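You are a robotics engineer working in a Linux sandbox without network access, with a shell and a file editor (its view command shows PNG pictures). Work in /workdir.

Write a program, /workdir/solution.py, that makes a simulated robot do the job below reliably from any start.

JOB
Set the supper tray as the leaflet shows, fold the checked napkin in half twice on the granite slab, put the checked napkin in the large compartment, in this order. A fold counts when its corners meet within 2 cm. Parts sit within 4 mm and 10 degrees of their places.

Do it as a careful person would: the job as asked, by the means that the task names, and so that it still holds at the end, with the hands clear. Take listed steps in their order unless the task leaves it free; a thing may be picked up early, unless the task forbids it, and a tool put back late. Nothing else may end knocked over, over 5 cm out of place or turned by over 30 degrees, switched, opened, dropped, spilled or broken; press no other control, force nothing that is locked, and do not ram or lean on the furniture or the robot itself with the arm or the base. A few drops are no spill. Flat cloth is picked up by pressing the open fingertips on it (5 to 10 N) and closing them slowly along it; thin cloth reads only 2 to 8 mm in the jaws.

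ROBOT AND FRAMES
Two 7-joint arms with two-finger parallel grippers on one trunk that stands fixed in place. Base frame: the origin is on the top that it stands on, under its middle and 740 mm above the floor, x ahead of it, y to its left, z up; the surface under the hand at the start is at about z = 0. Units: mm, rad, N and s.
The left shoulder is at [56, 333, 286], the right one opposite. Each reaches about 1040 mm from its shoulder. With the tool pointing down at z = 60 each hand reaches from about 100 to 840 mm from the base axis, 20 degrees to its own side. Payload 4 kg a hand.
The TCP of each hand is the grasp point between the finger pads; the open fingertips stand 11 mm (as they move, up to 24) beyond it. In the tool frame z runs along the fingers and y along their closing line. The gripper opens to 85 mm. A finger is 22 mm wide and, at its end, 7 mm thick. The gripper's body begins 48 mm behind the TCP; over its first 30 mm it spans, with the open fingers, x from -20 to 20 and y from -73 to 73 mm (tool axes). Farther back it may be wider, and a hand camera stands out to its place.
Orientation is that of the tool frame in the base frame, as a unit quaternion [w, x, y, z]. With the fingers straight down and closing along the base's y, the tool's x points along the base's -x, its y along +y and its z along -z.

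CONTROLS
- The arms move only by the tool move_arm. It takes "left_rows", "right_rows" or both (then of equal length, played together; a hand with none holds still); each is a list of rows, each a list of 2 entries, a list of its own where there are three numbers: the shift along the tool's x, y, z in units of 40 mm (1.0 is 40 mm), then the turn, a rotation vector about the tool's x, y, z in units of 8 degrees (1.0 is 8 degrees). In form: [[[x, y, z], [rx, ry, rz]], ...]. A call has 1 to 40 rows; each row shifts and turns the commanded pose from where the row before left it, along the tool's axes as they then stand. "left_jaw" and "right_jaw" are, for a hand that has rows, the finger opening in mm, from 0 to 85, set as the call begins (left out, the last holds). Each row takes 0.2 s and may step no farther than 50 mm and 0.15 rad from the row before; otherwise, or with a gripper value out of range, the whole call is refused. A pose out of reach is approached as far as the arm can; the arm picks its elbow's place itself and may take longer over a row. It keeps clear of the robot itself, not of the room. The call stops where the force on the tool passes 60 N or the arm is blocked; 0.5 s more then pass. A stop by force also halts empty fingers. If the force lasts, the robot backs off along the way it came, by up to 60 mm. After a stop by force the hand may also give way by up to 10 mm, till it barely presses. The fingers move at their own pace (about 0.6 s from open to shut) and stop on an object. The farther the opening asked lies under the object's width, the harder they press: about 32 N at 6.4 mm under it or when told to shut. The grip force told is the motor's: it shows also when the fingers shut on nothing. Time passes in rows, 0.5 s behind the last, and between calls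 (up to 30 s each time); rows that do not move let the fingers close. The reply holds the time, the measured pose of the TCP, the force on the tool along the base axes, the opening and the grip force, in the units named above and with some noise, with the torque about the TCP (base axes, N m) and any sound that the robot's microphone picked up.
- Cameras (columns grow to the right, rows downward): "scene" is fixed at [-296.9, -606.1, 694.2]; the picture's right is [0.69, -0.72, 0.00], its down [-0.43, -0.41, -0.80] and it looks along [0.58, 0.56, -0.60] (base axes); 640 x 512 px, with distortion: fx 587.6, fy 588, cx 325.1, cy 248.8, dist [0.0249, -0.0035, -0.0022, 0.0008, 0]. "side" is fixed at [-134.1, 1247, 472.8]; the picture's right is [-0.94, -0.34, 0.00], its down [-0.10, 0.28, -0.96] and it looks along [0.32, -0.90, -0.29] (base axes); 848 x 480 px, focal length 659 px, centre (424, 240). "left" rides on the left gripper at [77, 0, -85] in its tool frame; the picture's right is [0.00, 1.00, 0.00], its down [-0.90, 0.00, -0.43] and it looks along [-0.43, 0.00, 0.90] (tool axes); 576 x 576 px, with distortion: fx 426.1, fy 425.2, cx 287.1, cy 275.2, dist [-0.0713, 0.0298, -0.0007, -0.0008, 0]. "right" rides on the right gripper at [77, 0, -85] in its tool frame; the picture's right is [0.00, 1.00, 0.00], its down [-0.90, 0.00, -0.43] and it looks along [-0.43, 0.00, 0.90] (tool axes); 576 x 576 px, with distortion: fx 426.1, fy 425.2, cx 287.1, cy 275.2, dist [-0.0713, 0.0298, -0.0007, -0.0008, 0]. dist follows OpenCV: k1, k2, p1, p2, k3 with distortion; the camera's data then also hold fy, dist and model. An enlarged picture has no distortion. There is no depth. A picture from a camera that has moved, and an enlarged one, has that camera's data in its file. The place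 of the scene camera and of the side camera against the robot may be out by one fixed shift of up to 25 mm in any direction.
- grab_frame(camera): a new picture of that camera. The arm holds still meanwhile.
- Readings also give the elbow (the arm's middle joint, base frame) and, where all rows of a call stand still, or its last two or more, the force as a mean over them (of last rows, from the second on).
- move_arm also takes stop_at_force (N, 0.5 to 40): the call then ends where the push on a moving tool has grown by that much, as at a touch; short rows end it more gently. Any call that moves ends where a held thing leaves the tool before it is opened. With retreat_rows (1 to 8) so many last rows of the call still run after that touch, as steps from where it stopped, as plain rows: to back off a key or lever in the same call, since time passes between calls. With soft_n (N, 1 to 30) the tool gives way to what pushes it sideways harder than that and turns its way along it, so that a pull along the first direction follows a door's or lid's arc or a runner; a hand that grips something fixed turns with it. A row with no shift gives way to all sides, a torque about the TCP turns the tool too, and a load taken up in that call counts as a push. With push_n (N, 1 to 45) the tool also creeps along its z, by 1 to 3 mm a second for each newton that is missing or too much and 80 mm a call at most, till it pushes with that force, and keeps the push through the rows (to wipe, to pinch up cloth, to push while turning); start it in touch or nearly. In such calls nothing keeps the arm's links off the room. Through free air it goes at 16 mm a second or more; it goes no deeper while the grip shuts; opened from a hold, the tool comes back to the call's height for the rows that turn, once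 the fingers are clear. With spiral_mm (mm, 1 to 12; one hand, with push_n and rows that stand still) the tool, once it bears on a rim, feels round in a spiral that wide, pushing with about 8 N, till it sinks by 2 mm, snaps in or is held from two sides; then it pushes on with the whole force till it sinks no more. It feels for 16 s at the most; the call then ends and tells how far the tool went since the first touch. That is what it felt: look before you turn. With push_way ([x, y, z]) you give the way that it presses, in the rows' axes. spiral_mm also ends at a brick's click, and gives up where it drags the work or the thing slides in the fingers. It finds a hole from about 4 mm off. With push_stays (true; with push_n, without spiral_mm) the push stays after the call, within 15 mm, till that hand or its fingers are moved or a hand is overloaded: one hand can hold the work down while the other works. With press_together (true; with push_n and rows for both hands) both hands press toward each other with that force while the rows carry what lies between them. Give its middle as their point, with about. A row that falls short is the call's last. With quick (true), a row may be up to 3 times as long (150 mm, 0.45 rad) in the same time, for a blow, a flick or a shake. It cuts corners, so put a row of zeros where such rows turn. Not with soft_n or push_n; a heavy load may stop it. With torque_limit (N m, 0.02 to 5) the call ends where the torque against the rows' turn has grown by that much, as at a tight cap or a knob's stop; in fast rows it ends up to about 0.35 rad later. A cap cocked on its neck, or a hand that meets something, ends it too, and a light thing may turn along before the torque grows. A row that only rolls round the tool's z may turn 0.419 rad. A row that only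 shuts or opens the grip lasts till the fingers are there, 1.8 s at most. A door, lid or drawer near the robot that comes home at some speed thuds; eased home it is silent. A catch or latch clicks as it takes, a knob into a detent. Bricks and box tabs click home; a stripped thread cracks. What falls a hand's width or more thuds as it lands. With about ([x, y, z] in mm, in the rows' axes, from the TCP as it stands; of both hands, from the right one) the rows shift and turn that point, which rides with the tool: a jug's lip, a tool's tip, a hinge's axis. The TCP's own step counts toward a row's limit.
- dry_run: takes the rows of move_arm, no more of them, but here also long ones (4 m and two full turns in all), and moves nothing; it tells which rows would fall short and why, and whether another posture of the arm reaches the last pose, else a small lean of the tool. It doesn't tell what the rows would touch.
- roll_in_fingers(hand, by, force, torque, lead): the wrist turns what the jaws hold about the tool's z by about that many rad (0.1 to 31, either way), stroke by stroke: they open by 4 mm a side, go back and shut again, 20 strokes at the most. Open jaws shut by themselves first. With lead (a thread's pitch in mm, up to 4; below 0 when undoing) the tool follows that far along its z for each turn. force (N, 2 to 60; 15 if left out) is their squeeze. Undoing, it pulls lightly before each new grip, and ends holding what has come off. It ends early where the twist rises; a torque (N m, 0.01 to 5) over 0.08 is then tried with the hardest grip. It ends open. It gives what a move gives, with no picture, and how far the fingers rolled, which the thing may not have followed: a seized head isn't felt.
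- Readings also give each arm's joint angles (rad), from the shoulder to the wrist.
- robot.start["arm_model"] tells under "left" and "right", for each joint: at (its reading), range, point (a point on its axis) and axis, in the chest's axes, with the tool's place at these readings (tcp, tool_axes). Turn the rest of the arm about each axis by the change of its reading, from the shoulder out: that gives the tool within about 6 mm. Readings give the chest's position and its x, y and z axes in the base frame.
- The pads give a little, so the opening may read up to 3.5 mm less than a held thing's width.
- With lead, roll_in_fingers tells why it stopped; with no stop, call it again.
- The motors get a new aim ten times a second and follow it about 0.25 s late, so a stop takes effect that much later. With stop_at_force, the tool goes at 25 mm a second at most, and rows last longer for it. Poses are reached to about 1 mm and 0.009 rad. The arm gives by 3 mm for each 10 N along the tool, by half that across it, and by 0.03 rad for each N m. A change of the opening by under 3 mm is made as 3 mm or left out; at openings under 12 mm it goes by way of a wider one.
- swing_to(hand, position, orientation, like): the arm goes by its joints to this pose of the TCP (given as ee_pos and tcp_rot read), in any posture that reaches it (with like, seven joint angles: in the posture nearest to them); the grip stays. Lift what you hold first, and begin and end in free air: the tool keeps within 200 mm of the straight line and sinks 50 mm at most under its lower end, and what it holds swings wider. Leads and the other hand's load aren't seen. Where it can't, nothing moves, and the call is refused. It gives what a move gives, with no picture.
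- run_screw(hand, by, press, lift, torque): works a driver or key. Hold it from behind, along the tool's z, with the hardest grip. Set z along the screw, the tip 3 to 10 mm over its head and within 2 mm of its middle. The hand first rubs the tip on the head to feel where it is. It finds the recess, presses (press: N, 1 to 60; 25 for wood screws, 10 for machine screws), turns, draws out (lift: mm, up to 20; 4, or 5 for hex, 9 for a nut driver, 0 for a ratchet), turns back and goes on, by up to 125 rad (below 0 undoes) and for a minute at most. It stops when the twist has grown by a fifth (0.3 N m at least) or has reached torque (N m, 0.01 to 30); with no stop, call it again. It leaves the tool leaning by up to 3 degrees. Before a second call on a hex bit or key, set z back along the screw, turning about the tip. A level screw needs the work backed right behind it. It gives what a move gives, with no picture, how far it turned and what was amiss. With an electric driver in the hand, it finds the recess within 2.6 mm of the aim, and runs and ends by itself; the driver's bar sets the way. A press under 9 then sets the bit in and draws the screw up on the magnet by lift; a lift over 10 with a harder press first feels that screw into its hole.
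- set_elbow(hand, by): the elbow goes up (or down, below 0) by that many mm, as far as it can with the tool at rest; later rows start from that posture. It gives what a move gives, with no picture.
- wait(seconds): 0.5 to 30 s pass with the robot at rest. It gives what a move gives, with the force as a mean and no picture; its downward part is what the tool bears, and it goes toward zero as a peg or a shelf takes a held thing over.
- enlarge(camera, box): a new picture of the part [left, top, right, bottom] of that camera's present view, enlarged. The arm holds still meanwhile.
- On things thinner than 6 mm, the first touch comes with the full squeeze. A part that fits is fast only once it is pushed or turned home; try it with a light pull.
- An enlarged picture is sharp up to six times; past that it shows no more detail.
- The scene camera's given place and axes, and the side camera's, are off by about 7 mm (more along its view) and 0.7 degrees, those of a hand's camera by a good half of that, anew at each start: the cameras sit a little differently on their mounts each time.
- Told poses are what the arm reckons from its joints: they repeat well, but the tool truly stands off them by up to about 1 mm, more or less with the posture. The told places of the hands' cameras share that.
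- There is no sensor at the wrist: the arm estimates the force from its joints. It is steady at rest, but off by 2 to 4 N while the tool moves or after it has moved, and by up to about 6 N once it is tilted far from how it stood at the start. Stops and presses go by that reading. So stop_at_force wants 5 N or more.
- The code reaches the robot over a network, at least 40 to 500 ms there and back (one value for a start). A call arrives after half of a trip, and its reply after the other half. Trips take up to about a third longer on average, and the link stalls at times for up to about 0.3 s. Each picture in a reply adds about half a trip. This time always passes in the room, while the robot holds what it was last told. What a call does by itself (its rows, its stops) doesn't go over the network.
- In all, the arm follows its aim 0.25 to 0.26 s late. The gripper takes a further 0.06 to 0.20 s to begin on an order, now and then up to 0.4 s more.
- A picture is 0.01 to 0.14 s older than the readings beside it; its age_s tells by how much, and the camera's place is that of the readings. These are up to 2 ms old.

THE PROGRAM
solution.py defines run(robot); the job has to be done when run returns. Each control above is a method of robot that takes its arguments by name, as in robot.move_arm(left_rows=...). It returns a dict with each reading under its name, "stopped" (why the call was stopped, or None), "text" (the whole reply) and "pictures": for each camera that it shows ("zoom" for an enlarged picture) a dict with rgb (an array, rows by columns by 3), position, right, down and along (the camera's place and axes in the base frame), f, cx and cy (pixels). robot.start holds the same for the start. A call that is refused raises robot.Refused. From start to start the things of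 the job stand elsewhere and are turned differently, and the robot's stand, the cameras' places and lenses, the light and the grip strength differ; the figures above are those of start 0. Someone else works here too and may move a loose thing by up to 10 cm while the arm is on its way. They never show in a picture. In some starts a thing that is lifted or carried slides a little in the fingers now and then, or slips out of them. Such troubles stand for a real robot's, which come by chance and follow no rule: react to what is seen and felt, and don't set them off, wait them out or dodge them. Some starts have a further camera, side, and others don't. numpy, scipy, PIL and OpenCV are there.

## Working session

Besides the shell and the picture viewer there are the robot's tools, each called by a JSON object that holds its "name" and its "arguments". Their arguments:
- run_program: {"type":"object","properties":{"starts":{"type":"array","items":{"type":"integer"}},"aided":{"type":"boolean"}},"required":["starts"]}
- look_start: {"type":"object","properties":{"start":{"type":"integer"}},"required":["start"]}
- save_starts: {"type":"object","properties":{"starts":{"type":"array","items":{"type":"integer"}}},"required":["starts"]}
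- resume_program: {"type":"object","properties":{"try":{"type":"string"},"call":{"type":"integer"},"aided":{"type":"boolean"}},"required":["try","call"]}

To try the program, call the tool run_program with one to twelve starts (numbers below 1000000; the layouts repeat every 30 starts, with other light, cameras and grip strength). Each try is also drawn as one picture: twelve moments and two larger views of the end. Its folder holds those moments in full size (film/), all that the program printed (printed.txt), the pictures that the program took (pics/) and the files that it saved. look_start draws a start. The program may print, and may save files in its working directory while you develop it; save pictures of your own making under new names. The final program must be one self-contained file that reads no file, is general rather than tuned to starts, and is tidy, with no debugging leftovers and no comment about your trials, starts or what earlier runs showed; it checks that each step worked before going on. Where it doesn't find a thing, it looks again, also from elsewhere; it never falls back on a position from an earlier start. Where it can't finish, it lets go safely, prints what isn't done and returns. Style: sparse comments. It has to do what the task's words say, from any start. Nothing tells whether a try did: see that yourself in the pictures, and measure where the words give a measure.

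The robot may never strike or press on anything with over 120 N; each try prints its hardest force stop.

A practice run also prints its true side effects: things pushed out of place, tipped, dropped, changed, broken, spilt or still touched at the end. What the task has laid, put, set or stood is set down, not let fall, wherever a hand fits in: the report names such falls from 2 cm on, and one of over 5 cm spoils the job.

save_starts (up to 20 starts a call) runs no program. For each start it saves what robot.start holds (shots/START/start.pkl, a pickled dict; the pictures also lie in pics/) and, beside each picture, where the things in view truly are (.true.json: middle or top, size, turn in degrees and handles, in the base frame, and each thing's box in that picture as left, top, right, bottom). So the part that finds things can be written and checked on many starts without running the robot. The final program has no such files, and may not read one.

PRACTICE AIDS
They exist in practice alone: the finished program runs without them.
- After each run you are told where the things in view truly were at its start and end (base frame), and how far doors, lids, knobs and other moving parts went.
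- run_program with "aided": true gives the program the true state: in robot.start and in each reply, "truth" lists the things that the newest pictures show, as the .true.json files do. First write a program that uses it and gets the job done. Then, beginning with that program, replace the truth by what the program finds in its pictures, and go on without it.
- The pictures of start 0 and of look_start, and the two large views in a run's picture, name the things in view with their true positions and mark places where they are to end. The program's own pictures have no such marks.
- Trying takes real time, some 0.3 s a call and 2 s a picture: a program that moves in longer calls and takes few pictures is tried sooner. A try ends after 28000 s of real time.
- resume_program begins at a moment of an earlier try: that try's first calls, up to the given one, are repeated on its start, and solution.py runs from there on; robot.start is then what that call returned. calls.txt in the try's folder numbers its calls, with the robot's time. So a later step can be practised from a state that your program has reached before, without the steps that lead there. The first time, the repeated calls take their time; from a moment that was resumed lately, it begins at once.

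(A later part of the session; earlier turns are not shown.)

```bash
cd /workdir && cat dev/c_cloth.py && cat dev/h_run.py && cat tmp/build6.sh tmp/final.sh
```

```text
class Outline:
    """The napkin's outline: four sides, each a curve round a rectangle."""

    def __init__(self, centre, yaw, sides):
        slopes = [np.polyfit(s @ way(yaw + 90 * k + 90), s @ way(yaw + 90 * k), 1)[0] for k, s in enumerate(sides)]
        yaw -= np.degrees(np.average(slopes, weights=[len(s) ** 2 for s in sides]))
        self.sides, self.corners = sides, []
        for k in range(4):
            (a, b), (c, d) = sides[k][[-8, -1]], sides[(k + 1) % 4][[7, 0]]
            ahead, back = unit(unit(b - a) + way(yaw + 90 * k + 90)), unit(unit(d - c) + way(yaw + 90 * k))
            self.corners.append(b + ahead * np.linalg.solve(np.array([ahead[:2], -back[:2]]).T, (d - b)[:2])[0])
        self.corners = np.array(self.corners)
        self.centre, self.yaw = centre, yaw
        self.points = np.concatenate([np.vstack([s, c]) for s, c in zip(sides, self.corners)])
        self.size = np.array([np.median(sides[k] @ way(yaw + 90 * k)) - np.median(sides[k + 2] @ way(yaw + 90 * k))
                              for k in (0, 1)])

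    def edge(self, near, inward):
        """The point of the outline that lies in line with `near` along `inward`."""
        side = self.sides[int(np.round(wrap(heading(-inward) - self.yaw) / 90)) % 4]
        aside = np.abs((side - near) @ np.cross(UP, inward))
        return near + inward * np.mean((side[aside < aside.min() + 9] - near) @ inward)


def see_napkin(view, near, half=270):
    """The outline of the checked cloth near a point, or None."""
    points = grid(near, 0, half)
    rgb, free = view.sample(points, view.colours(0.9)), view.sample(points, view.free) > 0
    red, green, blue = np.moveaxis(rgb + 1, -1, 0)
    checks = ((red - 2 * green + blue) / (red + green + blue) > 0.22) & (red > 1.9 * green) & (red > 40) & free
    checks = cv2.morphologyEx(checks.astype(np.uint8), cv2.MORPH_OPEN, disc(2))
    count, labels = cv2.connectedComponents(cv2.dilate(checks, disc(15)))
    if count < 2:
        return None
    cloth = checks * (labels == 1 + np.argmax(np.bincount(labels[checks > 0])[1:]))
    if cloth.sum() < 1500:
        return None
    middle, size, yaw = cv2.minAreaRect(points[cloth > 0][:, :2].astype(np.float32))
    centre, size = at(middle, near[2]), np.array(size) / 2

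    # A colour table learnt inside and outside the red checks tells cloth from ground.
    hull = cv2.fillConvexPoly(np.zeros_like(checks), cv2.convexHull(cv2.findNonZero(cloth)), 1)
    away = cv2.distanceTransform(1 - hull, cv2.DIST_L2, 3)
    shade = np.log(rgb + 1)
    cells = np.stack([(shade[..., 0] - shade[..., 1]) * 30 + 8, (shade[..., 1] - shade[..., 2]) * 30 + 12,
                      shade[..., 1] * 9 - 15], axis=-1)
    cells = np.ravel_multi_index(tuple(np.moveaxis(cells.astype(int), -1, 0)), (64, 40, 40), mode="clip")
    inside, outside = (ndimage.gaussian_filter(np.bincount(cells[m], minlength=102400).reshape(64, 40, 40)
                                               / max(m.sum(), 1), 1.0).ravel()
                       for m in ((hull > 0) & free, (away > 14) & (away < 45) & free))
    vote = ((inside - outside) / (inside + outside + 2e-6))[cells].astype(np.float32) * free

    sides, seen, trim = [], [], 12 if size.max() > NAPKIN / 3 else 20
    for k in range(4):
        out, depth, length = yaw + 90 * k, size[k % 2], size[1 - k % 2]
        band = grid(centre + (depth - 10) * way(out), out, (36, max(length - trim, 12)))
        cell = (band - points[0, 0]).astype(np.float32)
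        votes = cv2.remap(vote, cell[..., 1], cell[..., 0], cv2.INTER_LINEAR)
        gain = ndimage.gaussian_filter1d(np.cumsum(votes, axis=0), 7, axis=1, mode="nearest")
        best = np.argmax(gain, axis=0) + 0.5
        index = np.arange(len(best))
        sound = ndimage.minimum_filter1d(np.abs(best - np.median(best)) < 13, 13, mode="nearest")
        if sound.any():
            best = ndimage.gaussian_filter1d(np.interp(index, index[sound], best[sound]), 4, mode="nearest")
        sides.append((band[0] + best[:, None] * way(out))[::3])
        seen.append(view.sample((sides[-1] + 4 * way(out))[None], view.free).mean())
    outline = Outline(centre, yaw, sides)
    outline.whole = min(seen) > 0.9
    return outline


def see_rim(view, near, inward, reach):
    """The slab's edge within `reach` of a guess, as a point and the way in; None if it doesn't show."""
    band = grid(at(near, SLAB_TOP), heading(-inward), (reach, 180))
    free = view.sample(band, view.free) > 0
    red, yellow = hues(view.sample(band, view.balanced(0.8)) + 1e-3)
    vote = np.clip(np.hypot(red, yellow) / 0.26 - 1, -1, 1) * free
    found = np.argmax(ndimage.uniform_filter1d(np.cumsum(vote, axis=0), 9, axis=1), axis=0) + 0.5
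    along = np.arange(len(found)) - 180
    seen = (found > 2) & (found < 2 * reach - 2) & free[np.minimum(found.astype(int) + 4, 2 * reach), along + 180]
    lines = np.array(list(product(np.arange(-0.1, 0.1, 0.005), range(2 * reach))))
    close = (np.abs(lines[:, :1] * along + lines[:, 1:] - found) < 1.5) & seen
    close = close[np.argmax(close.sum(axis=1))]
    if close.sum() < 70:
        return None
    slope, middle = np.polyfit(along[close], found[close], 1)
    return at(near, 0) + (reach - middle) * inward, way(heading(inward) - np.degrees(slope))


def see_flap(view, outline):
    """Where the checks run slantwise, as on a corner that has flipped back; None if they run square all over."""
    points = grid(outline.centre, outline.yaw, 64)
    along, across = np.gradient(ndimage.gaussian_filter(np.log(view.sample(points)[..., 1] + 2.0), 1.7))
    slope = along + 1j * across
    square, whole = (ndimage.gaussian_filter(np.abs(slope) * share, 11) for share in (np.cos(4 * np.angle(slope)), 1))
    slant = square < -0.03 * whole
    return points[slant].mean(axis=0) if slant.sum() > 150 else None


def run(robot):
    table = Table(robot)
    napkin = Napkin(table)
    steps = [("look over the table", table.get_bearings)]
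    steps += [(f"set the {part.name}", partial(table.set_part, part)) for part in table.parts]
    steps += [("check the tray", table.check), ("fold the napkin", napkin.first_fold),
              ("fold it again", napkin.second_fold), ("put it in the large compartment", napkin.put_away)]
    for done, (_, step) in enumerate(steps):
        try:
            step()
        except (Trouble, robot.Refused) as trouble:
            print(f"Stopped: {trouble}. Not done:", ", ".join(name for name, _ in steps[done:]))
            break
    else:
        print("The tray is set and the folded napkin lies in it.")
    for hand in table.hands:
        with suppress(Trouble, robot.Refused):
            hand.let_go()
            hand.park()
#!/bin/bash
cd /workdir; cat dev/[a-h]_*.py dev/xn.py dev/xp.py dev/w0.py $(for f in "$@"; do echo dev/$f.py; done) > solution.py
#!/bin/bash
cd /workdir; cat dev/[a-h]_*.py > solution.py
```

```bash
cd /workdir && grep -H FLAP runs/06[4-7]_*/log.txt | sed 's/runs\///' | cut -c1-100; cat dev/a_motion.py
```

```text
064_start15840/log.txt:LOC laid [0, -1] [12, 11] [22, 9] sp 25 t39 {'off': [-2, -8], 'yaw': 4, 'size
064_start15913/log.txt:LOC laid [-3, -8] [-4, -10] [-1, -18] sp 18 t43 {'off': [-10, -3], 'yaw': 3, 
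064_start16144/log.txt:LOC laid [-1, -5] [-5, 11] [-4, 4] sp 16 t48 {'off': [-12, 1], 'yaw': 4, 'siz
065_start16441/log.txt:LOC two [1, 2] [4, -6] [-1, 1] sp 9 t65 {'FLAP': 1, 'size': [160, 159]}
067_start17089/log.txt:LOC end [-6, 2] [1, 9] [3, -2] sp 11 t50 {'off': [-6, 3], 'ext': 95, 'FLAP': 
067_start17205/log.txt:LOC end [1, 0] [2, 4] [6, -5] sp 10 t41 {'off': [-2, 6], 'ext': 96, 'FLAP': 1
from contextlib import suppress
from copy import copy
from functools import lru_cache, partial
from itertools import product

import cv2
import numpy as np
from scipy import ndimage
from scipy.spatial.transform import Rotation

UP = np.array([0.0, 0.0, 1.0])
TOOL_DOWN = np.diag([-1.0, 1.0, -1.0])
STILL = [[0.0, 0.0, 0.0], [0.0, 0.0, 0.0]]
TIP = 24.0  # closed fingertips beyond the TCP
CAMERA = np.array([77.0, 0.0, -85.0])
MOUNT_GIVE = (2.5, 2.5, 7.0, 0.3, 0.3, 0.3)
CAMERA_AXES = Rotation.from_matrix(np.array([[0, 1, 0], [-0.903, 0, -0.43], [-0.43, 0, 0.903]]).T).as_matrix()

# The tray in its own frame: x runs toward the rings, y toward the largest of them.
TRAY = (165.0, 140.0, 18.0)
TRAY_FLOOR, TRAY_WALL, RING_TOP = 6.0, 6.0, 16.2
RINGS = {"cup": (105.0, 88.0, 36.4), "dish": (105.0, 5.0, 27.0),
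         "salt": (86.0, -58.0, 22.5), "pepper": (128.0, -105.0, 22.5)}
WALLS = [(162, 0, 3, 140), (-162, 0, 3, 140), (0, 137, 165, 3), (0, -137, 165, 3),
         (48.5, 0, 2.5, 140), (-58, -76.5, 106, 2.5)]  # middles and half sizes
SPOON_PLACE = (-61.0, -107.0)
COMPARTMENT = (-56.0, 31.0)
SLAB, SLAB_TOP = 193.0, 8.0  # half its side, and its top
NAPKIN, CLOTH = 323.0, 9.5  # its side, and its top on the slab
CLUTTER_TOP = 36.0
LEAFLET = 210  # half its width


class Trouble(Exception):
    """A step that did not work out."""


def unit(v):
    v = np.asarray(v, float)
    return v / max(np.linalg.norm(v), 1e-9)


def norm(v):
    return float(np.linalg.norm(v))


def at(xy, z):
    return np.array([xy[0], xy[1], z], float)


def heading(v):
    return float(np.degrees(np.arctan2(v[1], v[0])))


def way(degrees):
    return np.array([np.cos(np.radians(degrees)), np.sin(np.radians(degrees)), 0.0])


def wrap(degrees):
    return (degrees + 180.0) % 360.0 - 180.0


def turn(axis, degrees):
    return Rotation.from_rotvec(unit(axis) * np.radians(degrees)).as_matrix()


def tool(yaw, pitch=0.0):
    """Fingers down with the camera facing `yaw`; pitch swings the fingertips that way."""
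    return turn(UP, yaw) @ turn([0, -1, 0], pitch) @ TOOL_DOWN


def upright(r):
    """The same turn about the vertical, without its lean."""
    return turn(np.cross(r[:, 2], UP), np.degrees(np.arccos(min(r[2, 2], 1.0)))) @ r


def compose(a, b):
    return a[0] + a[1] @ b[0], a[1] @ b[1]


def inverse(pose):
    return -pose[1].T @ pose[0], pose[1].T


def raised(pose, by):
    return pose[0] + by * UP, pose[1]


def reach_of_tips(gap):
    return float(np.interp(gap, [0, 20, 40, 60, 85], [23.7, 23.9, 21.9, 18.5, 10.6]))


def disc(radius):
    return cv2.getStructuringElement(cv2.MORPH_ELLIPSE, (2 * radius + 1,) * 2)


def hand_boxes(gap):
    """Fingers, linkage, palm, camera and wrist as boxes in the tool frame."""
    tip, half = reach_of_tips(gap), gap / 2
    finger = [((-11, 11), (half, half + 7.5), (tip - 17, tip)),
              ((-12, 12), (half, half + 19), (tip - 42, tip - 17)),
              ((-19, 19), (half * 0.6, 46 + half * 0.64), (-80, tip - 42))]
    mirrored = [(x, (-y[1], -y[0]), z) for x, y, z in finger]
    return finger + mirrored + [((-32, 32), (-42, 42), (-150, -58)), ((45, 112), (-28, 28), (-135, -68)),
                                ((-46, 46), (-46, 46), (-350, -150)), ((40, 90), (-46, 46), (-190, -140))]


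@lru_cache(maxsize=None)
def hand_points(gap):
    points = []
    for box in hand_boxes(gap):
        step = 8 if box[2][1] > -20 else 14 if box[2][1] > -50 else 28
        lines = [np.linspace(a, b, int(np.ceil((b - a) / step)) + 1) for a, b in box]
        points += [p for p in product(*lines) if any(v in ends for v, ends in zip(p, box))]
    return np.array(points)


def between(a, b, count):
    shares = np.arange(1, count + 1)[:, None] / count
    turns = Rotation.from_rotvec(shares * Rotation.from_matrix(a[1].T @ b[1]).as_rotvec()).as_matrix()
    return list(zip(a[0] + shares * (b[0] - a[0]), a[1] @ turns))


def subdivide(pose, poses, step, twist=0.13):
    """The poses with enough others between them to keep each step short."""
    out = []
    for a, b in zip([pose] + poses, poses):
        angle = np.arccos(np.clip((np.sum(a[1] * b[1]) - 1) / 2, -1, 1))
        out += between(a, b, int(max(1, np.ceil(norm(b[0] - a[0]) / step), np.ceil(angle / twist))))
    return out


def rows_through(pose, poses):
    rows = []
    for (p0, r0), (p, r) in zip([pose] + poses, poses):
        spin = np.degrees(Rotation.from_matrix(r0.T @ r).as_rotvec())
        rows.append([(r0.T @ (p - p0) / 40).tolist(), (spin / 8).tolist()])
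    return rows


class Room:
    """What the hands have to keep clear of."""

    def __init__(self):
        self.posts = {"trunk": [((0, 0), 52, 115), ((48, 11), 26, 115), ((48, -11), 26, 115), ((-50, 0), 70, 900)]}
        self.leaflets = []
        self.tray = self.slab = self.clutter = None

    def on_tray(self, xy, z=0.0):
        return at(self.tray, z) + turn(UP, self.tray[2]) @ at(xy, 0)

    def level(self, point):
        return TRAY_FLOOR * np.all(np.abs((point - at(self.tray, 0)) @ turn(UP, self.tray[2]))[:2] < TRAY[:2])

    def over_tray(self, points):
        """The distance to the tray's walls."""
        local = (points - at(self.tray, 0)) @ turn(UP, self.tray[2])
        aside = np.min([np.maximum(np.abs(local[..., 0] - x) - a, np.abs(local[..., 1] - y) - b)
                        for x, y, a, b in WALLS], axis=0)
        return np.maximum(aside, local[..., 2] - TRAY[2])

    def uneven(self, points):
        """Whether a wall or a ring lies under any of the points."""
        flat = points * [1, 1, 0]
        rings = [np.linalg.norm(flat - self.on_tray(ring), axis=1) - ring[2] for ring in RINGS.values()]
        return np.min([self.over_tray(flat), *rings]) < 3

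    def distance(self, points, spare=()):
        x, y, z = points[..., 0], points[..., 1], points[..., 2]
        found = [np.maximum(np.hypot(x - place[0], y - place[1]) - radius, z - top)
                 for name, posts in self.posts.items() if name not in spare for place, radius, top in posts]
        for foot, yaw in self.leaflets:
            back, aside = (points - foot) @ way(yaw), np.abs((points - foot) @ way(yaw + 90))
            found += [np.maximum.reduce([0.44 * z - 0.9 * back, aside - LEAFLET - 6, z - 268]) - 6, 185 - back]
        if self.tray is not None and "tray" not in spare:
            local = np.abs((points - at(self.tray, 0)) @ turn(UP, self.tray[2]))
            found.append(np.maximum.reduce([local[..., 0] - TRAY[0], local[..., 1] - TRAY[1], z - TRAY[2]]))
        if self.clutter is not None and "clutter" not in spare:
            corner, step, away = self.clutter
            cells = np.clip(np.rint((points[..., :2] - corner) / step).astype(int), 0, np.array(away.shape) - 1)
            found.append(np.maximum(away[cells[..., 0], cells[..., 1]], z - CLUTTER_TOP))
        found.append(z + 999 if "table" in spare else z - 11)
        return np.minimum.reduce(found)

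    def clearance(self, poses, gap, spare=(), load=None):
        shape = hand_points(int(np.ceil(gap / 5) * 5))
        shape = shape if load is None else np.vstack([shape, load])
        return min(float(self.distance(shape @ r.T + p, spare).min()) for p, r in poses)


class Chain:
    """Kinematics of one arm, for many postures at once."""

    def __init__(self, start, side):
        model = start["arm_model"][side]
        origin, chest = np.array(start["chest position"]), np.array(start["chest axes"])
        self.rest = np.array(model["at"])
        self.limits = np.array(model["range"])
        self.points = np.array(model["point"]) @ chest + origin
        self.axes = np.array([unit(a) for a in model["axis"]]) @ chest
        self.tcp = np.array(model["tcp"]) @ chest + origin
        self.frame = Rotation.from_matrix((np.array(model["tool_axes"]) @ chest).T).as_matrix()
        self.skews = [np.cross(np.eye(3), a) for a in self.axes]
        self.base, self.shoulder = self.points[:2]

    def forward(self, q):
        r, t = np.tile(np.eye(3), (len(q), 1, 1)), np.zeros((len(q), 3))
        points, axes = np.zeros((2, len(q), 7, 3))
        for i, k in enumerate(self.skews):
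            points[:, i], axes[:, i] = r @ self.points[i] + t, r @ self.axes[i]
            d = (q[:, i] - self.rest[i])[:, None, None]
            r = r @ (np.eye(3) + np.sin(d) * k + (1 - np.cos(d)) * (k @ k))
            t = points[:, i] - r @ self.points[i]
        return r @ self.tcp + t, r @ self.frame, points, axes

    def approach(self, q, pose, rounds):
        """Least joint motion toward a pose, as the arm's own controller goes."""
        for i in range(rounds + 1):
            p, r, points, axes = self.forward(q)
            error = np.hstack([(pose[0] - p) / 300,
                               Rotation.from_matrix(pose[1] @ r.transpose(0, 2, 1)).as_rotvec()])
            if i == rounds:
                return q, np.linalg.norm(error, axis=1) * 300, points
            jac = np.concatenate([np.cross(axes, p[:, None] - points) / 300, axes], axis=2)
            gram = jac.transpose(0, 2, 1) @ jac + 1e-4 * np.eye(6)
            dq = (jac @ np.linalg.solve(gram, error[..., None]))[..., 0]
            q = q + dq / np.maximum(1, np.abs(dq).max(axis=1, keepdims=True) / 0.4)

    def strain(self, q, miss, points):
        """0 for an easy posture; 1 and more is not to be used."""
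        room = np.minimum(q - self.limits[:, 0], self.limits[:, 1] - q)
        room[:, 3] = np.minimum(room[:, 3], (q[:, 3] - 0.25) / 2)
        tight = np.array([0.35, 0.25, 0.35, 0.03, 0.35, 0.08, 0.35])
        easy = np.array([0.9, 0.8, 0.9, 0.14, 0.9, 0.3, 0.8])
        joints = np.clip((easy - room) / (easy - tight), 0, None).max(axis=1)
        elbow = np.clip((520 - points[:, 3, 2]) / 260, 0, None)
        return np.maximum.reduce([joints, elbow, np.clip(miss / 2 - 0.5, 0, None)])

    def stretch(self, pose):
        """A quick guess at the strain, from the wrist's distance to the shoulder."""
        span = norm(pose[0] - 310 * pose[1][:, 2] - self.shoulder)
        return max((330 - span) / 85, (span - 620) / 95, 0)

    def eased(self, pose, least=262):
        """The pose, leant about the fingertips no more than the arm's length asks for."""
        tip, back = pose[0] + TIP * pose[1][:, 2], -pose[1][:, 2]
        home, length = self.shoulder - tip, 310 + TIP
        span = np.clip(norm(length * back - home), least, 702)
        wanted = np.arccos(np.clip((home @ home + length ** 2 - span ** 2) / (2 * length * norm(home)), -1, 1))
        r = turn(np.cross(home, back), np.degrees(wanted - np.arccos(unit(home) @ back))) @ pose[1]
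        return tip - TIP * r[:, 2], r

    def postures(self, pose):
        wrist = pose[0] - 310 * pose[1][:, 2] - self.base
        lean = heading(np.cross(self.axes[1], UP))
        q1 = self.rest[0] + np.radians(wrap(heading(wrist) - lean)) * np.sign(self.axes[0, 2])
        seeds = np.array([[q1 + 0.5 * s * k, 0.6, s, 1.6, 0.0, q6, q7] for s, k in
                          ((0, 0), (0.7, 1), (0.7, -1), (-0.7, 1), (-0.7, -1))
                          for q6 in (0.9, -0.4) for q7 in (-1.5, 1.5)])
        q, miss, points = self.approach(seeds, pose, 22)
        q = np.radians(wrap(np.degrees(q)))
        return q[(self.strain(q, miss, points) < 1) & (q[:, 1] > -0.6)]

    def follow(self, q, poses, spare=0):
        """The worst strain on the way through the poses but the first few, from each posture in q."""
        worst = np.zeros(len(q))
        for i, pose in enumerate(poses):
            before = q
            q, miss, points = self.approach(q, pose, 2)
            if i < min(spare, len(poses) - 1):
                continue
            jump = np.clip(np.abs(q - before).max(axis=1) / 0.35 - 1, 0, None)
            worst = np.maximum.reduce([worst, self.strain(q, miss, points), jump])
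            if worst.min() >= 1:
                break
        return worst

    def plan(self, poses, near):
        """The posture from which the poses are followed best, and its strain."""
        q = self.postures(poses[0])
        if not len(q):
            return None, np.inf
        strain = self.follow(q, subdivide(poses[0], poses, 40))
        rank = strain + 0.02 * np.linalg.norm(q - near, axis=1) + 0.08 * np.abs(q[:, 2]) + 9 * (strain >= 1)
        best = int(np.argmin(rank))
        return q[best], float(strain[best])


class Hand:
    """One arm with its gripper and camera."""

    def __init__(self, robot, readings, room, side):
        self.robot, self.readings, self.room, self.side = robot, readings, room, side
        self.chain = Chain(robot.start, side)
        self.mount, self.wood, self.calibrated = np.zeros(6), None, False
        room.posts[side] = [(self.chain.base, 55, 360)]

    def read(self, name):
        return np.array(self.readings[f"{self.side}_{name}"], float)

    @property
    def pose(self):
        w, x, y, z = self.read("tcp_rot")
        return self.read("ee_pos"), Rotation.from_quat([x, y, z, w]).as_matrix()

    @property
    def joints(self):
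        return self.read("joint angles")

    @property
    def gap(self):
        return float(self.read("finger_gap"))

    def call(self, control, **arguments):
        reply = getattr(self.robot, control)(**arguments)
        self.readings.update(reply)
        return reply

    def rows(self, rows, jaw=None, **options):
        if jaw is not None:
            options[f"{self.side}_jaw"] = float(np.clip(jaw, 0, 85))
        return self.call("move_arm", **{f"{self.side}_rows": rows}, **options)

    def stay(self, count=1, **options):
        return self.rows([STILL] * count, **options)

    def move(self, poses, step=40.0, settle=0, **options):
        """Through the poses in straight lines; returns why it was stopped, or None."""
        poses = subdivide(self.pose, poses, step) + poses[-1:] * settle
        rows = rows_through(self.pose, poses)
        for i in range(0, len(rows), 40):
            reply = self.rows(rows[i:i + 40], **options)
            if reply["stopped"]:
                return reply["stopped"]
            if "out of reach" in reply["text"] and norm(self.pose[0] - poses[:i + 40][-1][0]) > 4:
                return "out of reach"
        return None

    def swing(self, pose, q):
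        x, y, z, w = Rotation.from_matrix(pose[1]).as_quat()
        try:
            return not self.call("swing_to", hand=self.side, position=pose[0].tolist(),
                                 orientation=[w, x, y, z], like=q.tolist())["stopped"]
        except self.robot.Refused:
            return False

    def polar(self, pose):
        """A pose as seen from the arm's base: bearing, radius, height, yaw and lean."""
        p, r = pose
        bearing = heading(p - self.chain.base)
        r = turn(UP, -bearing) @ r
        lean = unit(np.cross(r[:, 2], UP)) * np.degrees(np.arccos(np.clip(-r[2, 2], -1, 1)))
        yaw = heading((turn(lean, -norm(lean)) @ r)[:, 0])
        return np.array([bearing, norm((p - self.chain.base)[:2]), p[2], yaw, lean[0], lean[1]])

    def cartesian(self, polar):
        bearing, radius, z, yaw, *lean = polar
        return (at(self.chain.base + radius * way(bearing), z),
                turn(UP, bearing) @ turn([*lean, 0], norm(lean)) @ tool(yaw + 180))

    def arc(self, a, b):
        count = int(np.abs((b - a) / [8, 80, 80, 20, 12, 12]).max()) + 1
        return [self.cartesian(a + (b - a) * i / count) for i in range(count + 1)]

    def travel(self, poses, jaw=None):
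        """Takes the empty hand to the first pose, in a posture that can follow the others."""
        gap = max(self.gap, jaw or 0)
        here, there = self.polar(self.pose), self.polar(poses[0])
        limit = np.clip(self.chain.plan(poses, self.joints)[1] + 0.15, 0.6, 0.97)
        margin = min(15, self.room.clearance([self.pose, poses[0]], gap) - 2)

        def over(polar, z, radii=None):
            radius, lean = (polar[1], polar[4:]) if radii is None else (np.clip(polar[1], *radii), (0, 0))
            return np.array([polar[0], radius, max(z, polar[2]), polar[3], *lean])

        def free(path):
            return self.room.clearance(subdivide(path[0], path, 30), gap) > margin

        def climbs(polar):
            paths = [self.arc(over(polar, min(polar[2] + 70, 190)), over(polar, 350, radii))
                     for radii in ((340, 480), (250, 480), (0, 600))]
            paths.append([self.cartesian(over(polar, 200))])
            return [path for path in paths if free([self.cartesian(polar)] + path)]

        outs, backs = climbs(here), [path[::-1] + poses[:1] for path in climbs(there)]
        paths = [self.arc(over(here, z), over(there, z)) + poses[:1] for z in (100, 150, 230, 330)]
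        paths += [out + self.arc(self.polar(out[-1]), self.polar(back[0])) + back for out, back in zip(outs[:1], backs)]
        for path in paths:
            steps = subdivide(self.pose, path + poses[1:], 40)
            if free([self.pose] + path) and self.chain.follow(self.joints[None], steps, 3)[0] < limit:
                break
        else:
            plans = [(*self.chain.plan(back + poses[1:], self.joints), back) for back in backs]
            plans = [plan for plan in plans if plan[0] is not None]
            if not outs or not plans:
                raise Trouble("no free way for the arm")
            q, _, path = min(plans, key=lambda plan: max(plan[1], 0.99))
            self.move(outs[0])
            for yaw in (0, 90, -90, None):
                if self.swing(path[0], q):
                    break
                if yaw is None:
                    raise Trouble("the arm can't swing there")
                between = self.cartesian([np.clip((here[0] + there[0]) / 2, -45, 45), 420, 400, yaw, 0, 0])
                self.swing(between, self.chain.plan([between], (q + self.joints) / 2)[0])
        stop = self.move(path, step=45, jaw=jaw)
        if stop:
            raise Trouble(f"the arm was stopped on its way: {stop}")

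    def park(self):
        rest = self.cartesian([105 if self.side == "left" else -105, 400, 350, 0, 0, 0])
        if norm(self.pose[0] - rest[0]) > 30:
            self.travel([rest])

    def back_off(self, jaw, by):
        """Opens the fingers where they are and takes them straight up."""
        self.stay(jaw=jaw)
        self.move([raised(self.pose, by)], step=20)

    def let_go(self):
        """Sets down whatever the fingers still hold."""
        if self.read("grasp_force") > 5:
            self.move([(at(self.pose[0], TIP), self.pose[1])], step=10, stop_at_force=6)
            self.back_off(self.gap + 20, 90)

    def easiest(self, options, gap, spare=(), margin=4.0):
        """Of (cost, poses, ...) options the best one that is free and in reach, or None."""
        best, least = None, np.inf
        for option in sorted(options, key=lambda o: o[0]):
            if option[0] >= least:
                break
            if self.room.clearance(option[1], gap, spare) > margin:
                strain = self.chain.plan(option[1], self.joints)[1]
                if strain < 0.95 and option[0] + max(strain - 0.3, 0) < least:
                    best, least = option, option[0] + max(strain - 0.3, 0)
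        return best

    def reach(self, options, jaw, spare=()):
        """Goes to the beginning of the easiest path, and gives that path."""
        best = self.easiest(options, jaw, ("table", "clutter", *spare))
        if best is None:
            raise Trouble("the arm can't reach there")
        self.travel(best[1], jaw=jaw)
        return best[1]

    def drag(self, point, shift, alongs, spins=(0,), jaw=80, spare=()):
        """Draws and turns a flat thing with two fingertips on its top, in line with one of `alongs`."""
        options = []
        for along, flip, spin in product(alongs, (90, -90), spins):
            path = [(point + share * shift + (reach_of_tips(jaw) + z) * UP, tool(heading(along) + flip + share * spin))
                    for share, z in ((0, 45), (0, 3), (0.33, 0), (0.67, 0), (1, 0), (1, 45))]
            path = [self.chain.eased(pose, 280) for pose in path] if jaw < 20 else path
            options.append((abs(self.polar(path[0])[3] - self.polar(self.pose)[3]) / 900, path))
        path = self.reach(options, jaw, spare)
        self.move(path[1:2], step=20)
        force = float(np.clip(4 + self.read("ft_force")[2], 3, 14))
        self.stay(3, push_n=force)
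        for _ in range(3):
            done = np.argmin([norm((p - self.pose[0])[:2]) + 100 * norm(r - self.pose[1]) for p, r in path[1:4]])
            rest = [(at(p, self.pose[0][2]), r) for p, r in path[2 + done:5]]
            if not self.move(rest, step=8, settle=1, push_n=force):
                break
        self.move([raised(self.pose, 45)], step=25)

    def picture(self):
        return View(self.call("grab_frame", camera=self.side)["pictures"][self.side], self)

    def look_at(self, target, distance, yaws=range(0, 360, 30), leans=(0, 12, 25, 40), raise_by=12.0):
        """A picture with the target above the fingers, from as nearly overhead as can be."""
        aside = np.cross(UP, unit(at(target - self.chain.base, 0)))
        options = []
        for yaw, lean, sign in product(yaws, leans, (-1, 1)):
            if lean or sign > 0:
                tilt = turn(aside, sign * lean)
                r = tilt @ tool(yaw, raise_by - 25.5)
                p = target + distance * tilt[:, 2] - r @ CAMERA
                spin = abs(self.polar((p, r))[3] - self.polar(self.pose)[3])
                options.append((lean / 60 + spin / 900, [(p, r)]))
        best = self.easiest(options, 85, margin=22)
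        if best is None:
            raise Trouble("no place to look from")
        self.travel(best[1], jaw=85)
        return self.picture()
```

```bash
cd /workdir && cat dev/f_table.py
```

```text
class Table:
    """The two hands and what is known of the things on the table."""

    def __init__(self, robot):
        self.room, readings = Room(), dict(robot.start)
        self.hands = [Hand(robot, readings, self.room, side) for side in ("left", "right")]
        self.parts = make_parts()

    def nearest(self, point):
        return sorted(self.hands, key=lambda hand: norm((hand.chain.base - point)[:2]))

    def use(self, hand):
        """Parks the other hand; at first use, learns from the tray how the camera sits."""
        for other in self.hands:
            if other is not hand:
                other.park()
        if self.room.tray is None or hand.calibrated:
            return []
        middle = at(self.room.tray, 12)
        yaws = heading(hand.chain.base - middle) + np.arange(-40, 41, 20)
        views = [hand.look_at(middle, distance, yaws + turned, raise_by=6)
                 for turned, distance in ((-90, 440), (0, 320), (90, 440))]
        place, mount, share = fit_tray([self.bare(view) for view in views], self.room.tray, hand.mount,
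                                       (10, 10, 1.5, *MOUNT_GIVE))
        if share < 0.7:
            raise Trouble("the tray doesn't show where it was seen")
        self.note_tray(place)
        hand.mount, hand.calibrated = mount, True
        return views

    def hand_for(self, point):
        """The tray's hand, unless the point is too far for it."""
        hand = self.hands[0] if norm(point - self.hands[0].chain.base) < 700 else self.nearest(point)[0]
        self.use(hand)
        return hand

    def bare(self, view):
        """The view without the parts on the tray."""
        view = copy(view)
        view.free = view.free.copy()
        for part in self.parts:
            if part.pose and self.room.level(part.pose[0]):
                view.hide(part.body())
        return view

    def overview(self, offset=0):
        views = []
        for hand in self.hands:
            for other in self.hands:
                if other is not hand:
                    other.park()
            for bearing in offset + np.array([-55, 0, 55]):
                with suppress(Trouble):
                    views.append(hand.look_at(at(hand.chain.base + 370 * way(bearing), 0), 620, [bearing + 180], raise_by=6))
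            if hand.wood is None and any(view.hand is hand for view in views):
                hand.wood = wood_colour([view for view in views if view.hand is hand])
        return views

    def survey(self, offset):
        """Finds the tray, the leaflets, the napkin and the parts from high above."""
        room = self.room
        room.posts["unseen"] = [((400, 0), 2000, 280)]
        views = self.overview(offset)
        del room.posts["unseen"]
        fits = [fit_tray([min(views, key=lambda view: norm(view.position - at(guess, 0)))], guess, np.zeros(6), (10, 10, 2))
                for guess in spot_tray(views)[:3]]
        room.tray = max(fits, key=lambda fit: fit[2])[0]
        room.leaflets, room.slab = spot_leaflets(views, room.tray), spot_napkin(views)
        if room.slab is None or not room.leaflets:
            raise Trouble("the napkin or the leaflet wasn't found")
        self.hands = self.nearest(room.on_tray((0, 100)))
        views += self.use(self.hands[0])
        for view in views:
            view.seat(view.hand.mount)
        room.leaflets = spot_leaflets([view for view in views if view.hand.calibrated], room.tray, room.leaflets)
        for part in self.parts:
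            self.search(part, views)
        room.clutter = spot_clutter(views, room)

    def get_bearings(self):
        for offset in (0, 20):
            with suppress(Trouble):
                return self.survey(offset)
        self.survey(-20)

    def note(self, part, pose):
        part.pose = pose
        self.room.posts[part.name] = part.posts()

    def note_tray(self, place):
        for part in self.parts:
            if part.placed:
                self.note(part, (part.pose[0] + self.place_of(part, place) - self.place_of(part), part.pose[1]))
        self.room.tray = place

    def search(self, part, views, fallen=False):
        pose, share = find_part(views, part, self.room, None, fallen)
        if share < 0.5:
            raise Trouble(f"the {part.name} wasn't found")
        self.note(part, pose)

    def notice(self, view, part, sought=True, enough=0.8):
        """Brings the part's pose up to date; False if the picture doesn't show it."""
        if not sought and view.sample(part.body()[None], view.free).mean() < 0.9:
            return False
        fits = [fit_part(view, part, part.pose, (4, 4, 0, 0, 0, 3))]
        if fits[0][1] < enough:
            fits.append(find_part([view], part, self.room, part.pose[0], sought))
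            fits.append(fit_leaning(view, part, fits[0][0], self.room) if sought else (None, 0.0))
        pose, share = max(fits, key=lambda fit: fit[1])
        if share < (0.55 if sought else 0.7):
            return False
        self.note(part, part.turned(view, pose))
        return True

    def look_for(self, part):
        """Looks at the part from above, and farther round if it has gone."""
        for distance in (330, 480, None, 330):
            if distance is None:
                self.search(part, self.overview(12), fallen=True)
                continue
            view = self.hand_for(part.pose[0]).look_at(part.pose[0], distance)
            for other in self.parts:
                if other is not part and not other.placed:
                    self.notice(view, other, sought=False)
            if self.notice(view, part):
                return
        raise Trouble(f"the {part.name} wasn't found")

    def see_tray(self, view, span):
        """The tray's place as a near picture shows it, looked for within `span` of the last."""
        view, last = self.bare(view), self.room.tray
        fits = [fit_tray([view], last + [x, y, 0], view.hand.mount, (2, 2, 0.4), (5, 3, 2))
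                for x, y in product(np.linspace(-span, span, 2 + span // 3), repeat=2)]
        place, _, share = max(fits, key=lambda fit: fit[2] - 0.02 * norm(fit[0] - last))
        if share < 0.7 and span > 5:
            fits = [fit_tray([view], guess, view.hand.mount, (10, 10, 2)) for guess in spot_tray([view])[:3]]
            place, _, share = max(fits + [(place, None, share + 0.1)], key=lambda fit: fit[2])
        return place if share > 0.55 else last

    def find_tray(self, hand):
        self.note_tray(self.see_tray(hand.look_at(at(self.room.tray, 12), 400), 14))

    def place_of(self, part, tray=None):
        tray = self.room.tray if tray is None else tray
        if part.under:
            cup = self.parts[0]
            return cup.pose[0] + self.place_of(cup, tray) - self.place_of(cup) + (cup.top - 7) * UP
        spot = RINGS[part.name][:2] if part.name in RINGS else SPOON_PLACE
        return at(tray, TRAY_FLOOR) + turn(UP, tray[2]) @ at(spot, 0)

    def goals(self, part):
        """The part's place, then free spots to put it down and take it anew from."""
        if not part.lies:
            yield (self.place_of(part), turn(UP, self.room.tray[2])), part.period or 30
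        middle, trial = self.room.on_tray(COMPARTMENT, TRAY_FLOOR), copy(part)
        spots = [at(xy, 0) for xy in product((330, 260, 420), (0, -110, 110))]
        for spot in [middle] + [spot for spot in spots if self.room.distance(at(spot, 12), (part.name, "table")) > 70]:
            if part.lies or norm(spot - part.pose[0]) > 60:
                yield (spot, np.eye(3)), 30
        for yaw in range(0, 360 * part.lies, 30):
            trial.pose = middle + (part.radius + 1) * UP, turn(UP, yaw) @ part.pose[1]
            if plan_move(self.hands, trial, (middle, np.eye(3)), 30, ()):
                yield trial.pose, 360

    def loosen(self, spoon):
        """Draws the spoon away from a wall that leaves no room for a finger; False if there is no such wall."""
        p, r = spoon.pose
        handle, shift = p + np.outer([-30, 0, 22], r[:, 0]), 13 * unit(np.cross(UP, r[:, 0]))
        here, left, right = (self.room.over_tray(handle + k * shift - 6 * UP).mean() for k in (0, 1, -1))
        if here > 19 or max(left, right) < here + 7:
            return False
        hand, shift = self.hand_for(p), shift * np.sign(left - right)
        hand.drag(p + 0.3 * shift + 12 * UP, shift, [r[:, 0]], jaw=14, spare=("tray", spoon.name))
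        self.note(spoon, (p + shift, r))
        return True

    def take(self, move):
        """Grips the part as planned; False if it has moved or the fingers missed it."""
        hand, part = move.hand, move.part
        hand.travel(move.poses(), jaw=move.opening)
        for _ in range(3):
            before = part.pose
            if not self.notice(hand.picture(), part, enough=0.6) or part.moved(move.start) > 9:
                return False
            if part.moved(before) < 2.5:
                break
        hover, grasp = move.poses()[:2]
        hand.move([hover])
        if not hand.move([grasp], step=5, stop_at_force=8):
            pose, share = fit_part(hand.picture(), part, part.pose, (4, 4, 0, 0, 0, 2))
            if share > 0.4 and norm(pose[0] - part.pose[0]) < 5:
                hand.stay(jaw=0)
                if abs(hand.gap - part.width) < 4.5:
                    return True
                hand.stay(jaw=move.opening)
        hand.move([hover], step=20)
        return False

    def put(self, move):
        """Carries the part to its goal and sets it down; False if it slipped out."""
        hand, part = move.hand, move.part
        stop = hand.move(move.poses()[2:-1], step=20)
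        part.pose = compose(hand.pose, move.hold)
        if hand.gap < part.width - 4.5:
            self.note(part, (at(part.pose[0], self.room.level(part.pose[0])), upright(part.pose[1])))
            hand.back_off(move.opening, 70)
            self.find_tray(hand)
            return False
        goal = at(part.pose[0], move.goal[0][2] if part.lies else self.room.level(part.pose[0])), part.pose[1]
        if not stop:
            view = hand.picture()
            give = (4, 1.5, 1.5 if isinstance(part, Spoon) else 4, 1, 3 if isinstance(part, Cup) else 1.5, 1)
            pose, share = fit_part(view, part, part.pose, give, hand.pose)
            if share > 0.4:
                part.pose, move.hold = pose, compose(inverse(hand.pose), pose)
            shift = self.place_of(part, self.see_tray(view, 3)) - self.place_of(part)
            goal = move.goal[0] + shift + part.bias, move.goal[1]
        seat = move.tool_at(goal)
        if not stop:
            hand.move([raised(seat, 15)], step=10, settle=1)
        hand.move([raised(seat, -5)], step=2, stop_at_force=6)
        if hand.pose[0][2] - seat[0][2] > 4.5 and not stop and not isinstance(part, Spoon):
            hand.stay(3, push_n=8, spiral_mm=3, push_way=(hand.pose[1].T @ -UP).tolist())
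        self.note(part, goal)
        hand.back_off(part.width + 16, part.top - part.tips + 28)
        return norm(goal[0] - self.place_of(part)) < 15

    def sits(self, hand, part, slack=1.0):
        """Whether the part is seen in its place. Nothing guides the spoon, so its aim is corrected."""
        loose = isinstance(part, Spoon)
        view = hand.look_at((2 * self.place_of(part) + at(self.room.tray, 0)) / 3, 320)
        self.note_tray(self.see_tray(view, 10))
        pose, share = fit_part(view, part, (self.place_of(part), part.pose[1]), (4, 4, 0, 0, 0, 3))
        if share < 0.6:
            return False
        self.note(part, part.turned(view, pose))
        off = pose[0] - self.place_of(part)
        twist = (heading(part.pose[1][:, 0]) - self.room.tray[2] + 60) % 120 - 60 if part.period else 0
        if loose and 2.2 < norm(off) < 6:
            part.bias = part.bias - 0.6 * off
        return norm(off) < slack * (2.2 if loose else 2.8) and abs(twist) < slack * 6.5

    def set_part(self, part):
        shunned, why = [], f"the {part.name} doesn't sit in its place"
        for _ in range(10):
            try:
                self.look_for(part)
                with suppress(Trouble):
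                    if isinstance(part, Spoon) and self.loosen(part):
                        self.look_for(part)
                move = next(filter(None, (plan_move(self.hands, part, *goal, shunned) for goal in self.goals(part))), None)
                if move is None:
                    self.room.clutter = None
                    raise Trouble(f"no way to take the {part.name} to its place")
                self.use(move.hand)
                shunned.append((move.hand, move.tool_at(part.pose)[1]))
                if self.take(move):
                    shunned.pop()
                    part.placed = self.put(move) and self.sits(move.hand, part)
                elif part.moved(move.start) > 20:
                    shunned.pop()
            except Trouble as trouble:
                why = trouble
            if part.placed:
                return
        raise Trouble(why)

    def check(self):
        """Sets again what the later parts have disturbed; the cover stands for the cup."""
        self.use(self.hands[0])
        for part in self.parts[1:-1]:
            part.placed = self.sits(self.hands[0], part, slack=1.4)
            if not part.placed:
                self.set_part(part)
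```

```bash
cd /workdir && mkdir -p old/v67 && cp dev/*.py old/v67/ && awk 'length>120 {print FILENAME":"FNR": "$0}' dev/[a-h]_*.py; grep -n '#' dev/[a-h]_*.py
```

```text
dev/b_view.py:188:         rings = np.min([np.abs(np.hypot(local[..., 0] - x, local[..., 1] - y) - r + 2) for x, y, r in RINGS.values()], 0)
dev/d_parts.py:120:         hollow = [[62.3 + 23.3 * c, 17.3 * s, 12, *-unit([c / 26, s / 20, 0])] for c, s, _ in map(way, range(0, 360, 12))]
dev/d_parts.py:135:         return [pose] + [(at(pose[0], z), upright(pose[1]) @ turn([0, 1, 0], a)) for z, a in ((18, 0), (10, 9), (10, -9))]
dev/d_parts.py:173:             Part("dish", [(19.8, 0), (23, 16), (26, 32)], (15, 51), [(0, 0, 0, 72)], (-1, 1.3, -0.3), (-9, -0.35, -0.15, 9)),
dev/e_setting.py:93:                          Move(hand, part, hold, opening, (goal[0], turn(UP, spin - first) @ goal[1]))) for spin in spins]
dev/f_table.py:56:                     views.append(hand.look_at(at(hand.chain.base + 370 * way(bearing), 0), 620, [bearing + 180], raise_by=6))
dev/f_table.py:67:         fits = [fit_tray([min(views, key=lambda view: norm(view.position - at(guess, 0)))], guess, np.zeros(6), (10, 10, 2))
dev/f_table.py:254:                 move = next(filter(None, (plan_move(self.hands, part, *goal, shunned) for goal in self.goals(part))), None)
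dev/g_napkin.py:155:                 wanted.append(tips_at(at(foot + shift, self.level + height), yaw, flip, min(tilt, lean / toward_leaflet)))
dev/a_motion.py:14:TIP = 24.0  # closed fingertips beyond the TCP
dev/a_motion.py:19:# The tray in its own frame: x runs toward the rings, y toward the largest of them.
dev/a_motion.py:25:         (48.5, 0, 2.5, 140), (-58, -76.5, 106, 2.5)]  # middles and half sizes
dev/a_motion.py:28:SLAB, SLAB_TOP = 193.0, 8.0  # half its side, and its top
dev/a_motion.py:29:NAPKIN, CLOTH = 323.0, 9.5  # its side, and its top on the slab
dev/a_motion.py:31:LEAFLET = 210  # half its width
dev/b_view.py:154:        # The rim's two edges are easily confused, so the rings lead while the fit is coarse.
dev/c_cloth.py:43:    # A colour table learnt inside and outside the red checks tells cloth from ground.
```

```bash
cd /workdir && cat dev/e_setting.py && cat tmp/chk.sh
```

```text
class Move:
    """A way to bring a part somewhere: the hand, the part's pose in the tool frame, the opening, and its path."""

    LEVELS = np.array([34.0, 50.0, 76.0, 92.0, 120.0, 170.0])

    def __init__(self, hand, part, hold, opening, goal):
        self.hand, self.part, self.hold, self.opening, self.goal = hand, part, hold, opening, goal
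        self.start, self.path = part.pose, None

    def tool_at(self, pose):
        return compose(pose, inverse(self.hold))

    def poses(self):
        start = self.tool_at(self.part.pose)
        hover = raised(start, self.part.top - self.part.tips + 28)
        return [hover, start] + [self.tool_at(pose) for pose in self.path + [self.goal]]

    def route(self, spin, via):
        """The lowest free path by way of a point, with the wrist turning by `spin`, and its cost."""
        a, (b, turned), room = self.part.pose[0], self.goal, self.hand.room
        legs = np.cumsum([0, norm((via - a)[:2]), norm((b - via)[:2])]) + [0, 1, 2]
        run = np.linspace(0, legs[2], int((legs[2] + abs(spin)) / 20) + 2)
        feet = np.stack([np.interp(run, legs, [a[i], via[i], b[i]]) for i in (0, 1)] + [0 * run], axis=1)
        yaws = np.unwrap([heading(p - self.hand.chain.base) for p in feet], period=360) + spin * run / legs[2]
        flat = [(p, turn(UP, yaw) @ turned) for p, yaw in zip(feet, yaws - yaws[-1])]
        shape = np.vstack([(hand_points(int(self.part.width)) - self.hold[0]) @ self.hold[1], self.part.shape])
        points = np.array([shape @ r.T + p for p, r in flat])
        clear = np.array([room.distance(points + z * UP, (self.part.name,)).min(axis=1) for z in self.LEVELS])
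        first, last = np.searchsorted(self.LEVELS, [a[2] + 22, b[2] + 22])
        need = np.minimum.reduce([max(clear[first, 0] - 2, 1) + run / 6, max(clear[last, -1] - 2, 1) + run[::-1] / 6,
                                  np.full(len(run), 13)])
        free = clear >= need
        free[:first, 0] = free[:last, -1] = False
        if not free.any(axis=0).all():
            return np.inf, None
        heights = ndimage.maximum_filter1d(self.LEVELS[np.argmax(free, axis=0)], 3)
        return (heights - 29).mean() * legs[2], [raised(pose, z) for pose, z in zip(flat, heights)]

    def find_path(self, spin):
        a, b = self.part.pose[0], self.goal[0]
        vias = [(a + b) / 2 + k * unit(np.cross(UP, b - a)) for k in (0, 70, -70, 150, -150)]
        vias += [b + 130 * way(k) for k in (120, 160, 200)] + [a + 90 * way(k) for k in (0, 180, 270)]
        routes = sorted((self.route(spin, via) for via in vias), key=lambda route: route[0])
        for _, self.path in routes[:4]:
            if self.path and self.hand.chain.plan(self.poses(), self.hand.joints)[1] < 0.9:
                return True
        return False


def grips(hand, part):
    """The free ways for a hand to take a part: cost, the part's pose in the tool frame, and the opening."""
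    found, level = [], (np.zeros(3), upright(part.pose[1]))
    pitches, depths = ((30, 38, 48, 60, 85), (10, 3)) if part.lies else (part.pitches, (10,))
    pitches = sorted({sign * pitch for pitch in pitches for sign in (1, -1)})
    for yaw, pitch, (ahead, aside, above, opening), deep in product(part.grip_yaws(), pitches, part.spots, depths):
        r = tool(yaw, pitch)
        pad = ahead * level[1][:, 0] + aside * r[:, 1] + (part.tips + above - 10 * r[2, 2] + 11 * abs(r[2, 0])) * UP
        hold = compose(inverse((pad - (reach_of_tips(part.width) - deep) * r[:, 2], r)), level)
        cost = stance(hand, part, compose(part.pose, inverse(hold)), opening)
        if cost < np.inf:
            lean = abs(abs(pitch) - 45 * part.lies)
            found.append((cost + lean / 50 + (abs(ahead) + 2 * above + 20 - 2 * deep) / 15, hold, opening))
    return found


def stance(hand, part, pose, gap):
    """The cost of having the fingers at a part in this pose."""
    room, stretch = hand.room, hand.chain.stretch(pose)
    points = hand_points(int(gap)) @ pose[1].T + pose[0]
    if stretch >= 1 or points[:, 2].min() < room.level(pose[0]) - 1:
        return np.inf
    walls = room.over_tray(points).min()
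    others = room.clearance([pose, raised(pose, 30)], gap, (part.name, "table", "tray", *part.under))
    if others < 3 or walls < -2:
        return np.inf
    return 0.6 * stretch + max(0.0, 1 - others / 22) + max(0.0, 1 - walls / 4) + 2 * (walls < 0.3)


def plan_move(hands, part, goal, period, shunned):
    """The easiest way to bring the part into a pose, or into one turned from it by whole periods."""
    options = []
    for hand in hands:
        sweep = heading(goal[0] - hand.chain.base) - heading(part.pose[0] - hand.chain.base)
        twist = goal[1] @ (part.pose[1] if goal[1][2, 2] < 0.5 else upright(part.pose[1])).T
        first = (heading(twist[:, 0]) - sweep) % period
        spins = [spin for spin in np.arange(first - 360, 360, period) if abs(spin) < max(190, 130 + period / 3)]
        for cost, hold, opening in grips(hand, part):
            cost += 0.4 * (hand is not hands[0])
            cost += sum(np.trace(part.pose[1] @ hold[1].T @ r.T) > 2.2 for h, r in shunned if h is hand)
            options += [(cost + abs(spin) / 400, False, spin,
                         Move(hand, part, hold, opening, (goal[0], turn(UP, spin - first) @ goal[1]))) for spin in spins]

    tried = 0
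    while options and tried < 25:
        cost, judged, spin, move = options.pop(int(np.argmin([o[0] for o in options])))
        hand, ends = move.hand, (move.tool_at(part.pose), move.tool_at(move.goal))
        if not judged:
            cost += stance(hand, part, ends[1], part.width + 16)
            if cost < np.inf:
                options.append((cost, True, spin, move))
            continue
        a, b = map(hand.polar, ends)
        b[3] = a[3] + spin + wrap(b[3] - a[3] - spin)
        if hand.chain.plan(hand.arc(a, b), hand.joints)[1] < 0.95:
            if move.find_path(spin):
                return move
            tried += 1
    return None
#!/bin/bash
cd /workdir; for s in "$@"; do ( python tmp/mock.py $s >/dev/null 2>tmp/err_$s.txt; echo "$s $(grep -h -E 'LOC (trouble|facing)' tmp/mk_start$s/log.txt | cut -c5- | sed "s,\[.*t11,,;s,t11,," | tr '\n' ' ') $(tail -1 tmp/err_$s.txt)"; rm -rf tmp/mk_start$s tmp/err_$s.txt ) & while [ $(jobs -r | wc -l) -ge 2 ]; do sleep 0.2; done; done; wait
```

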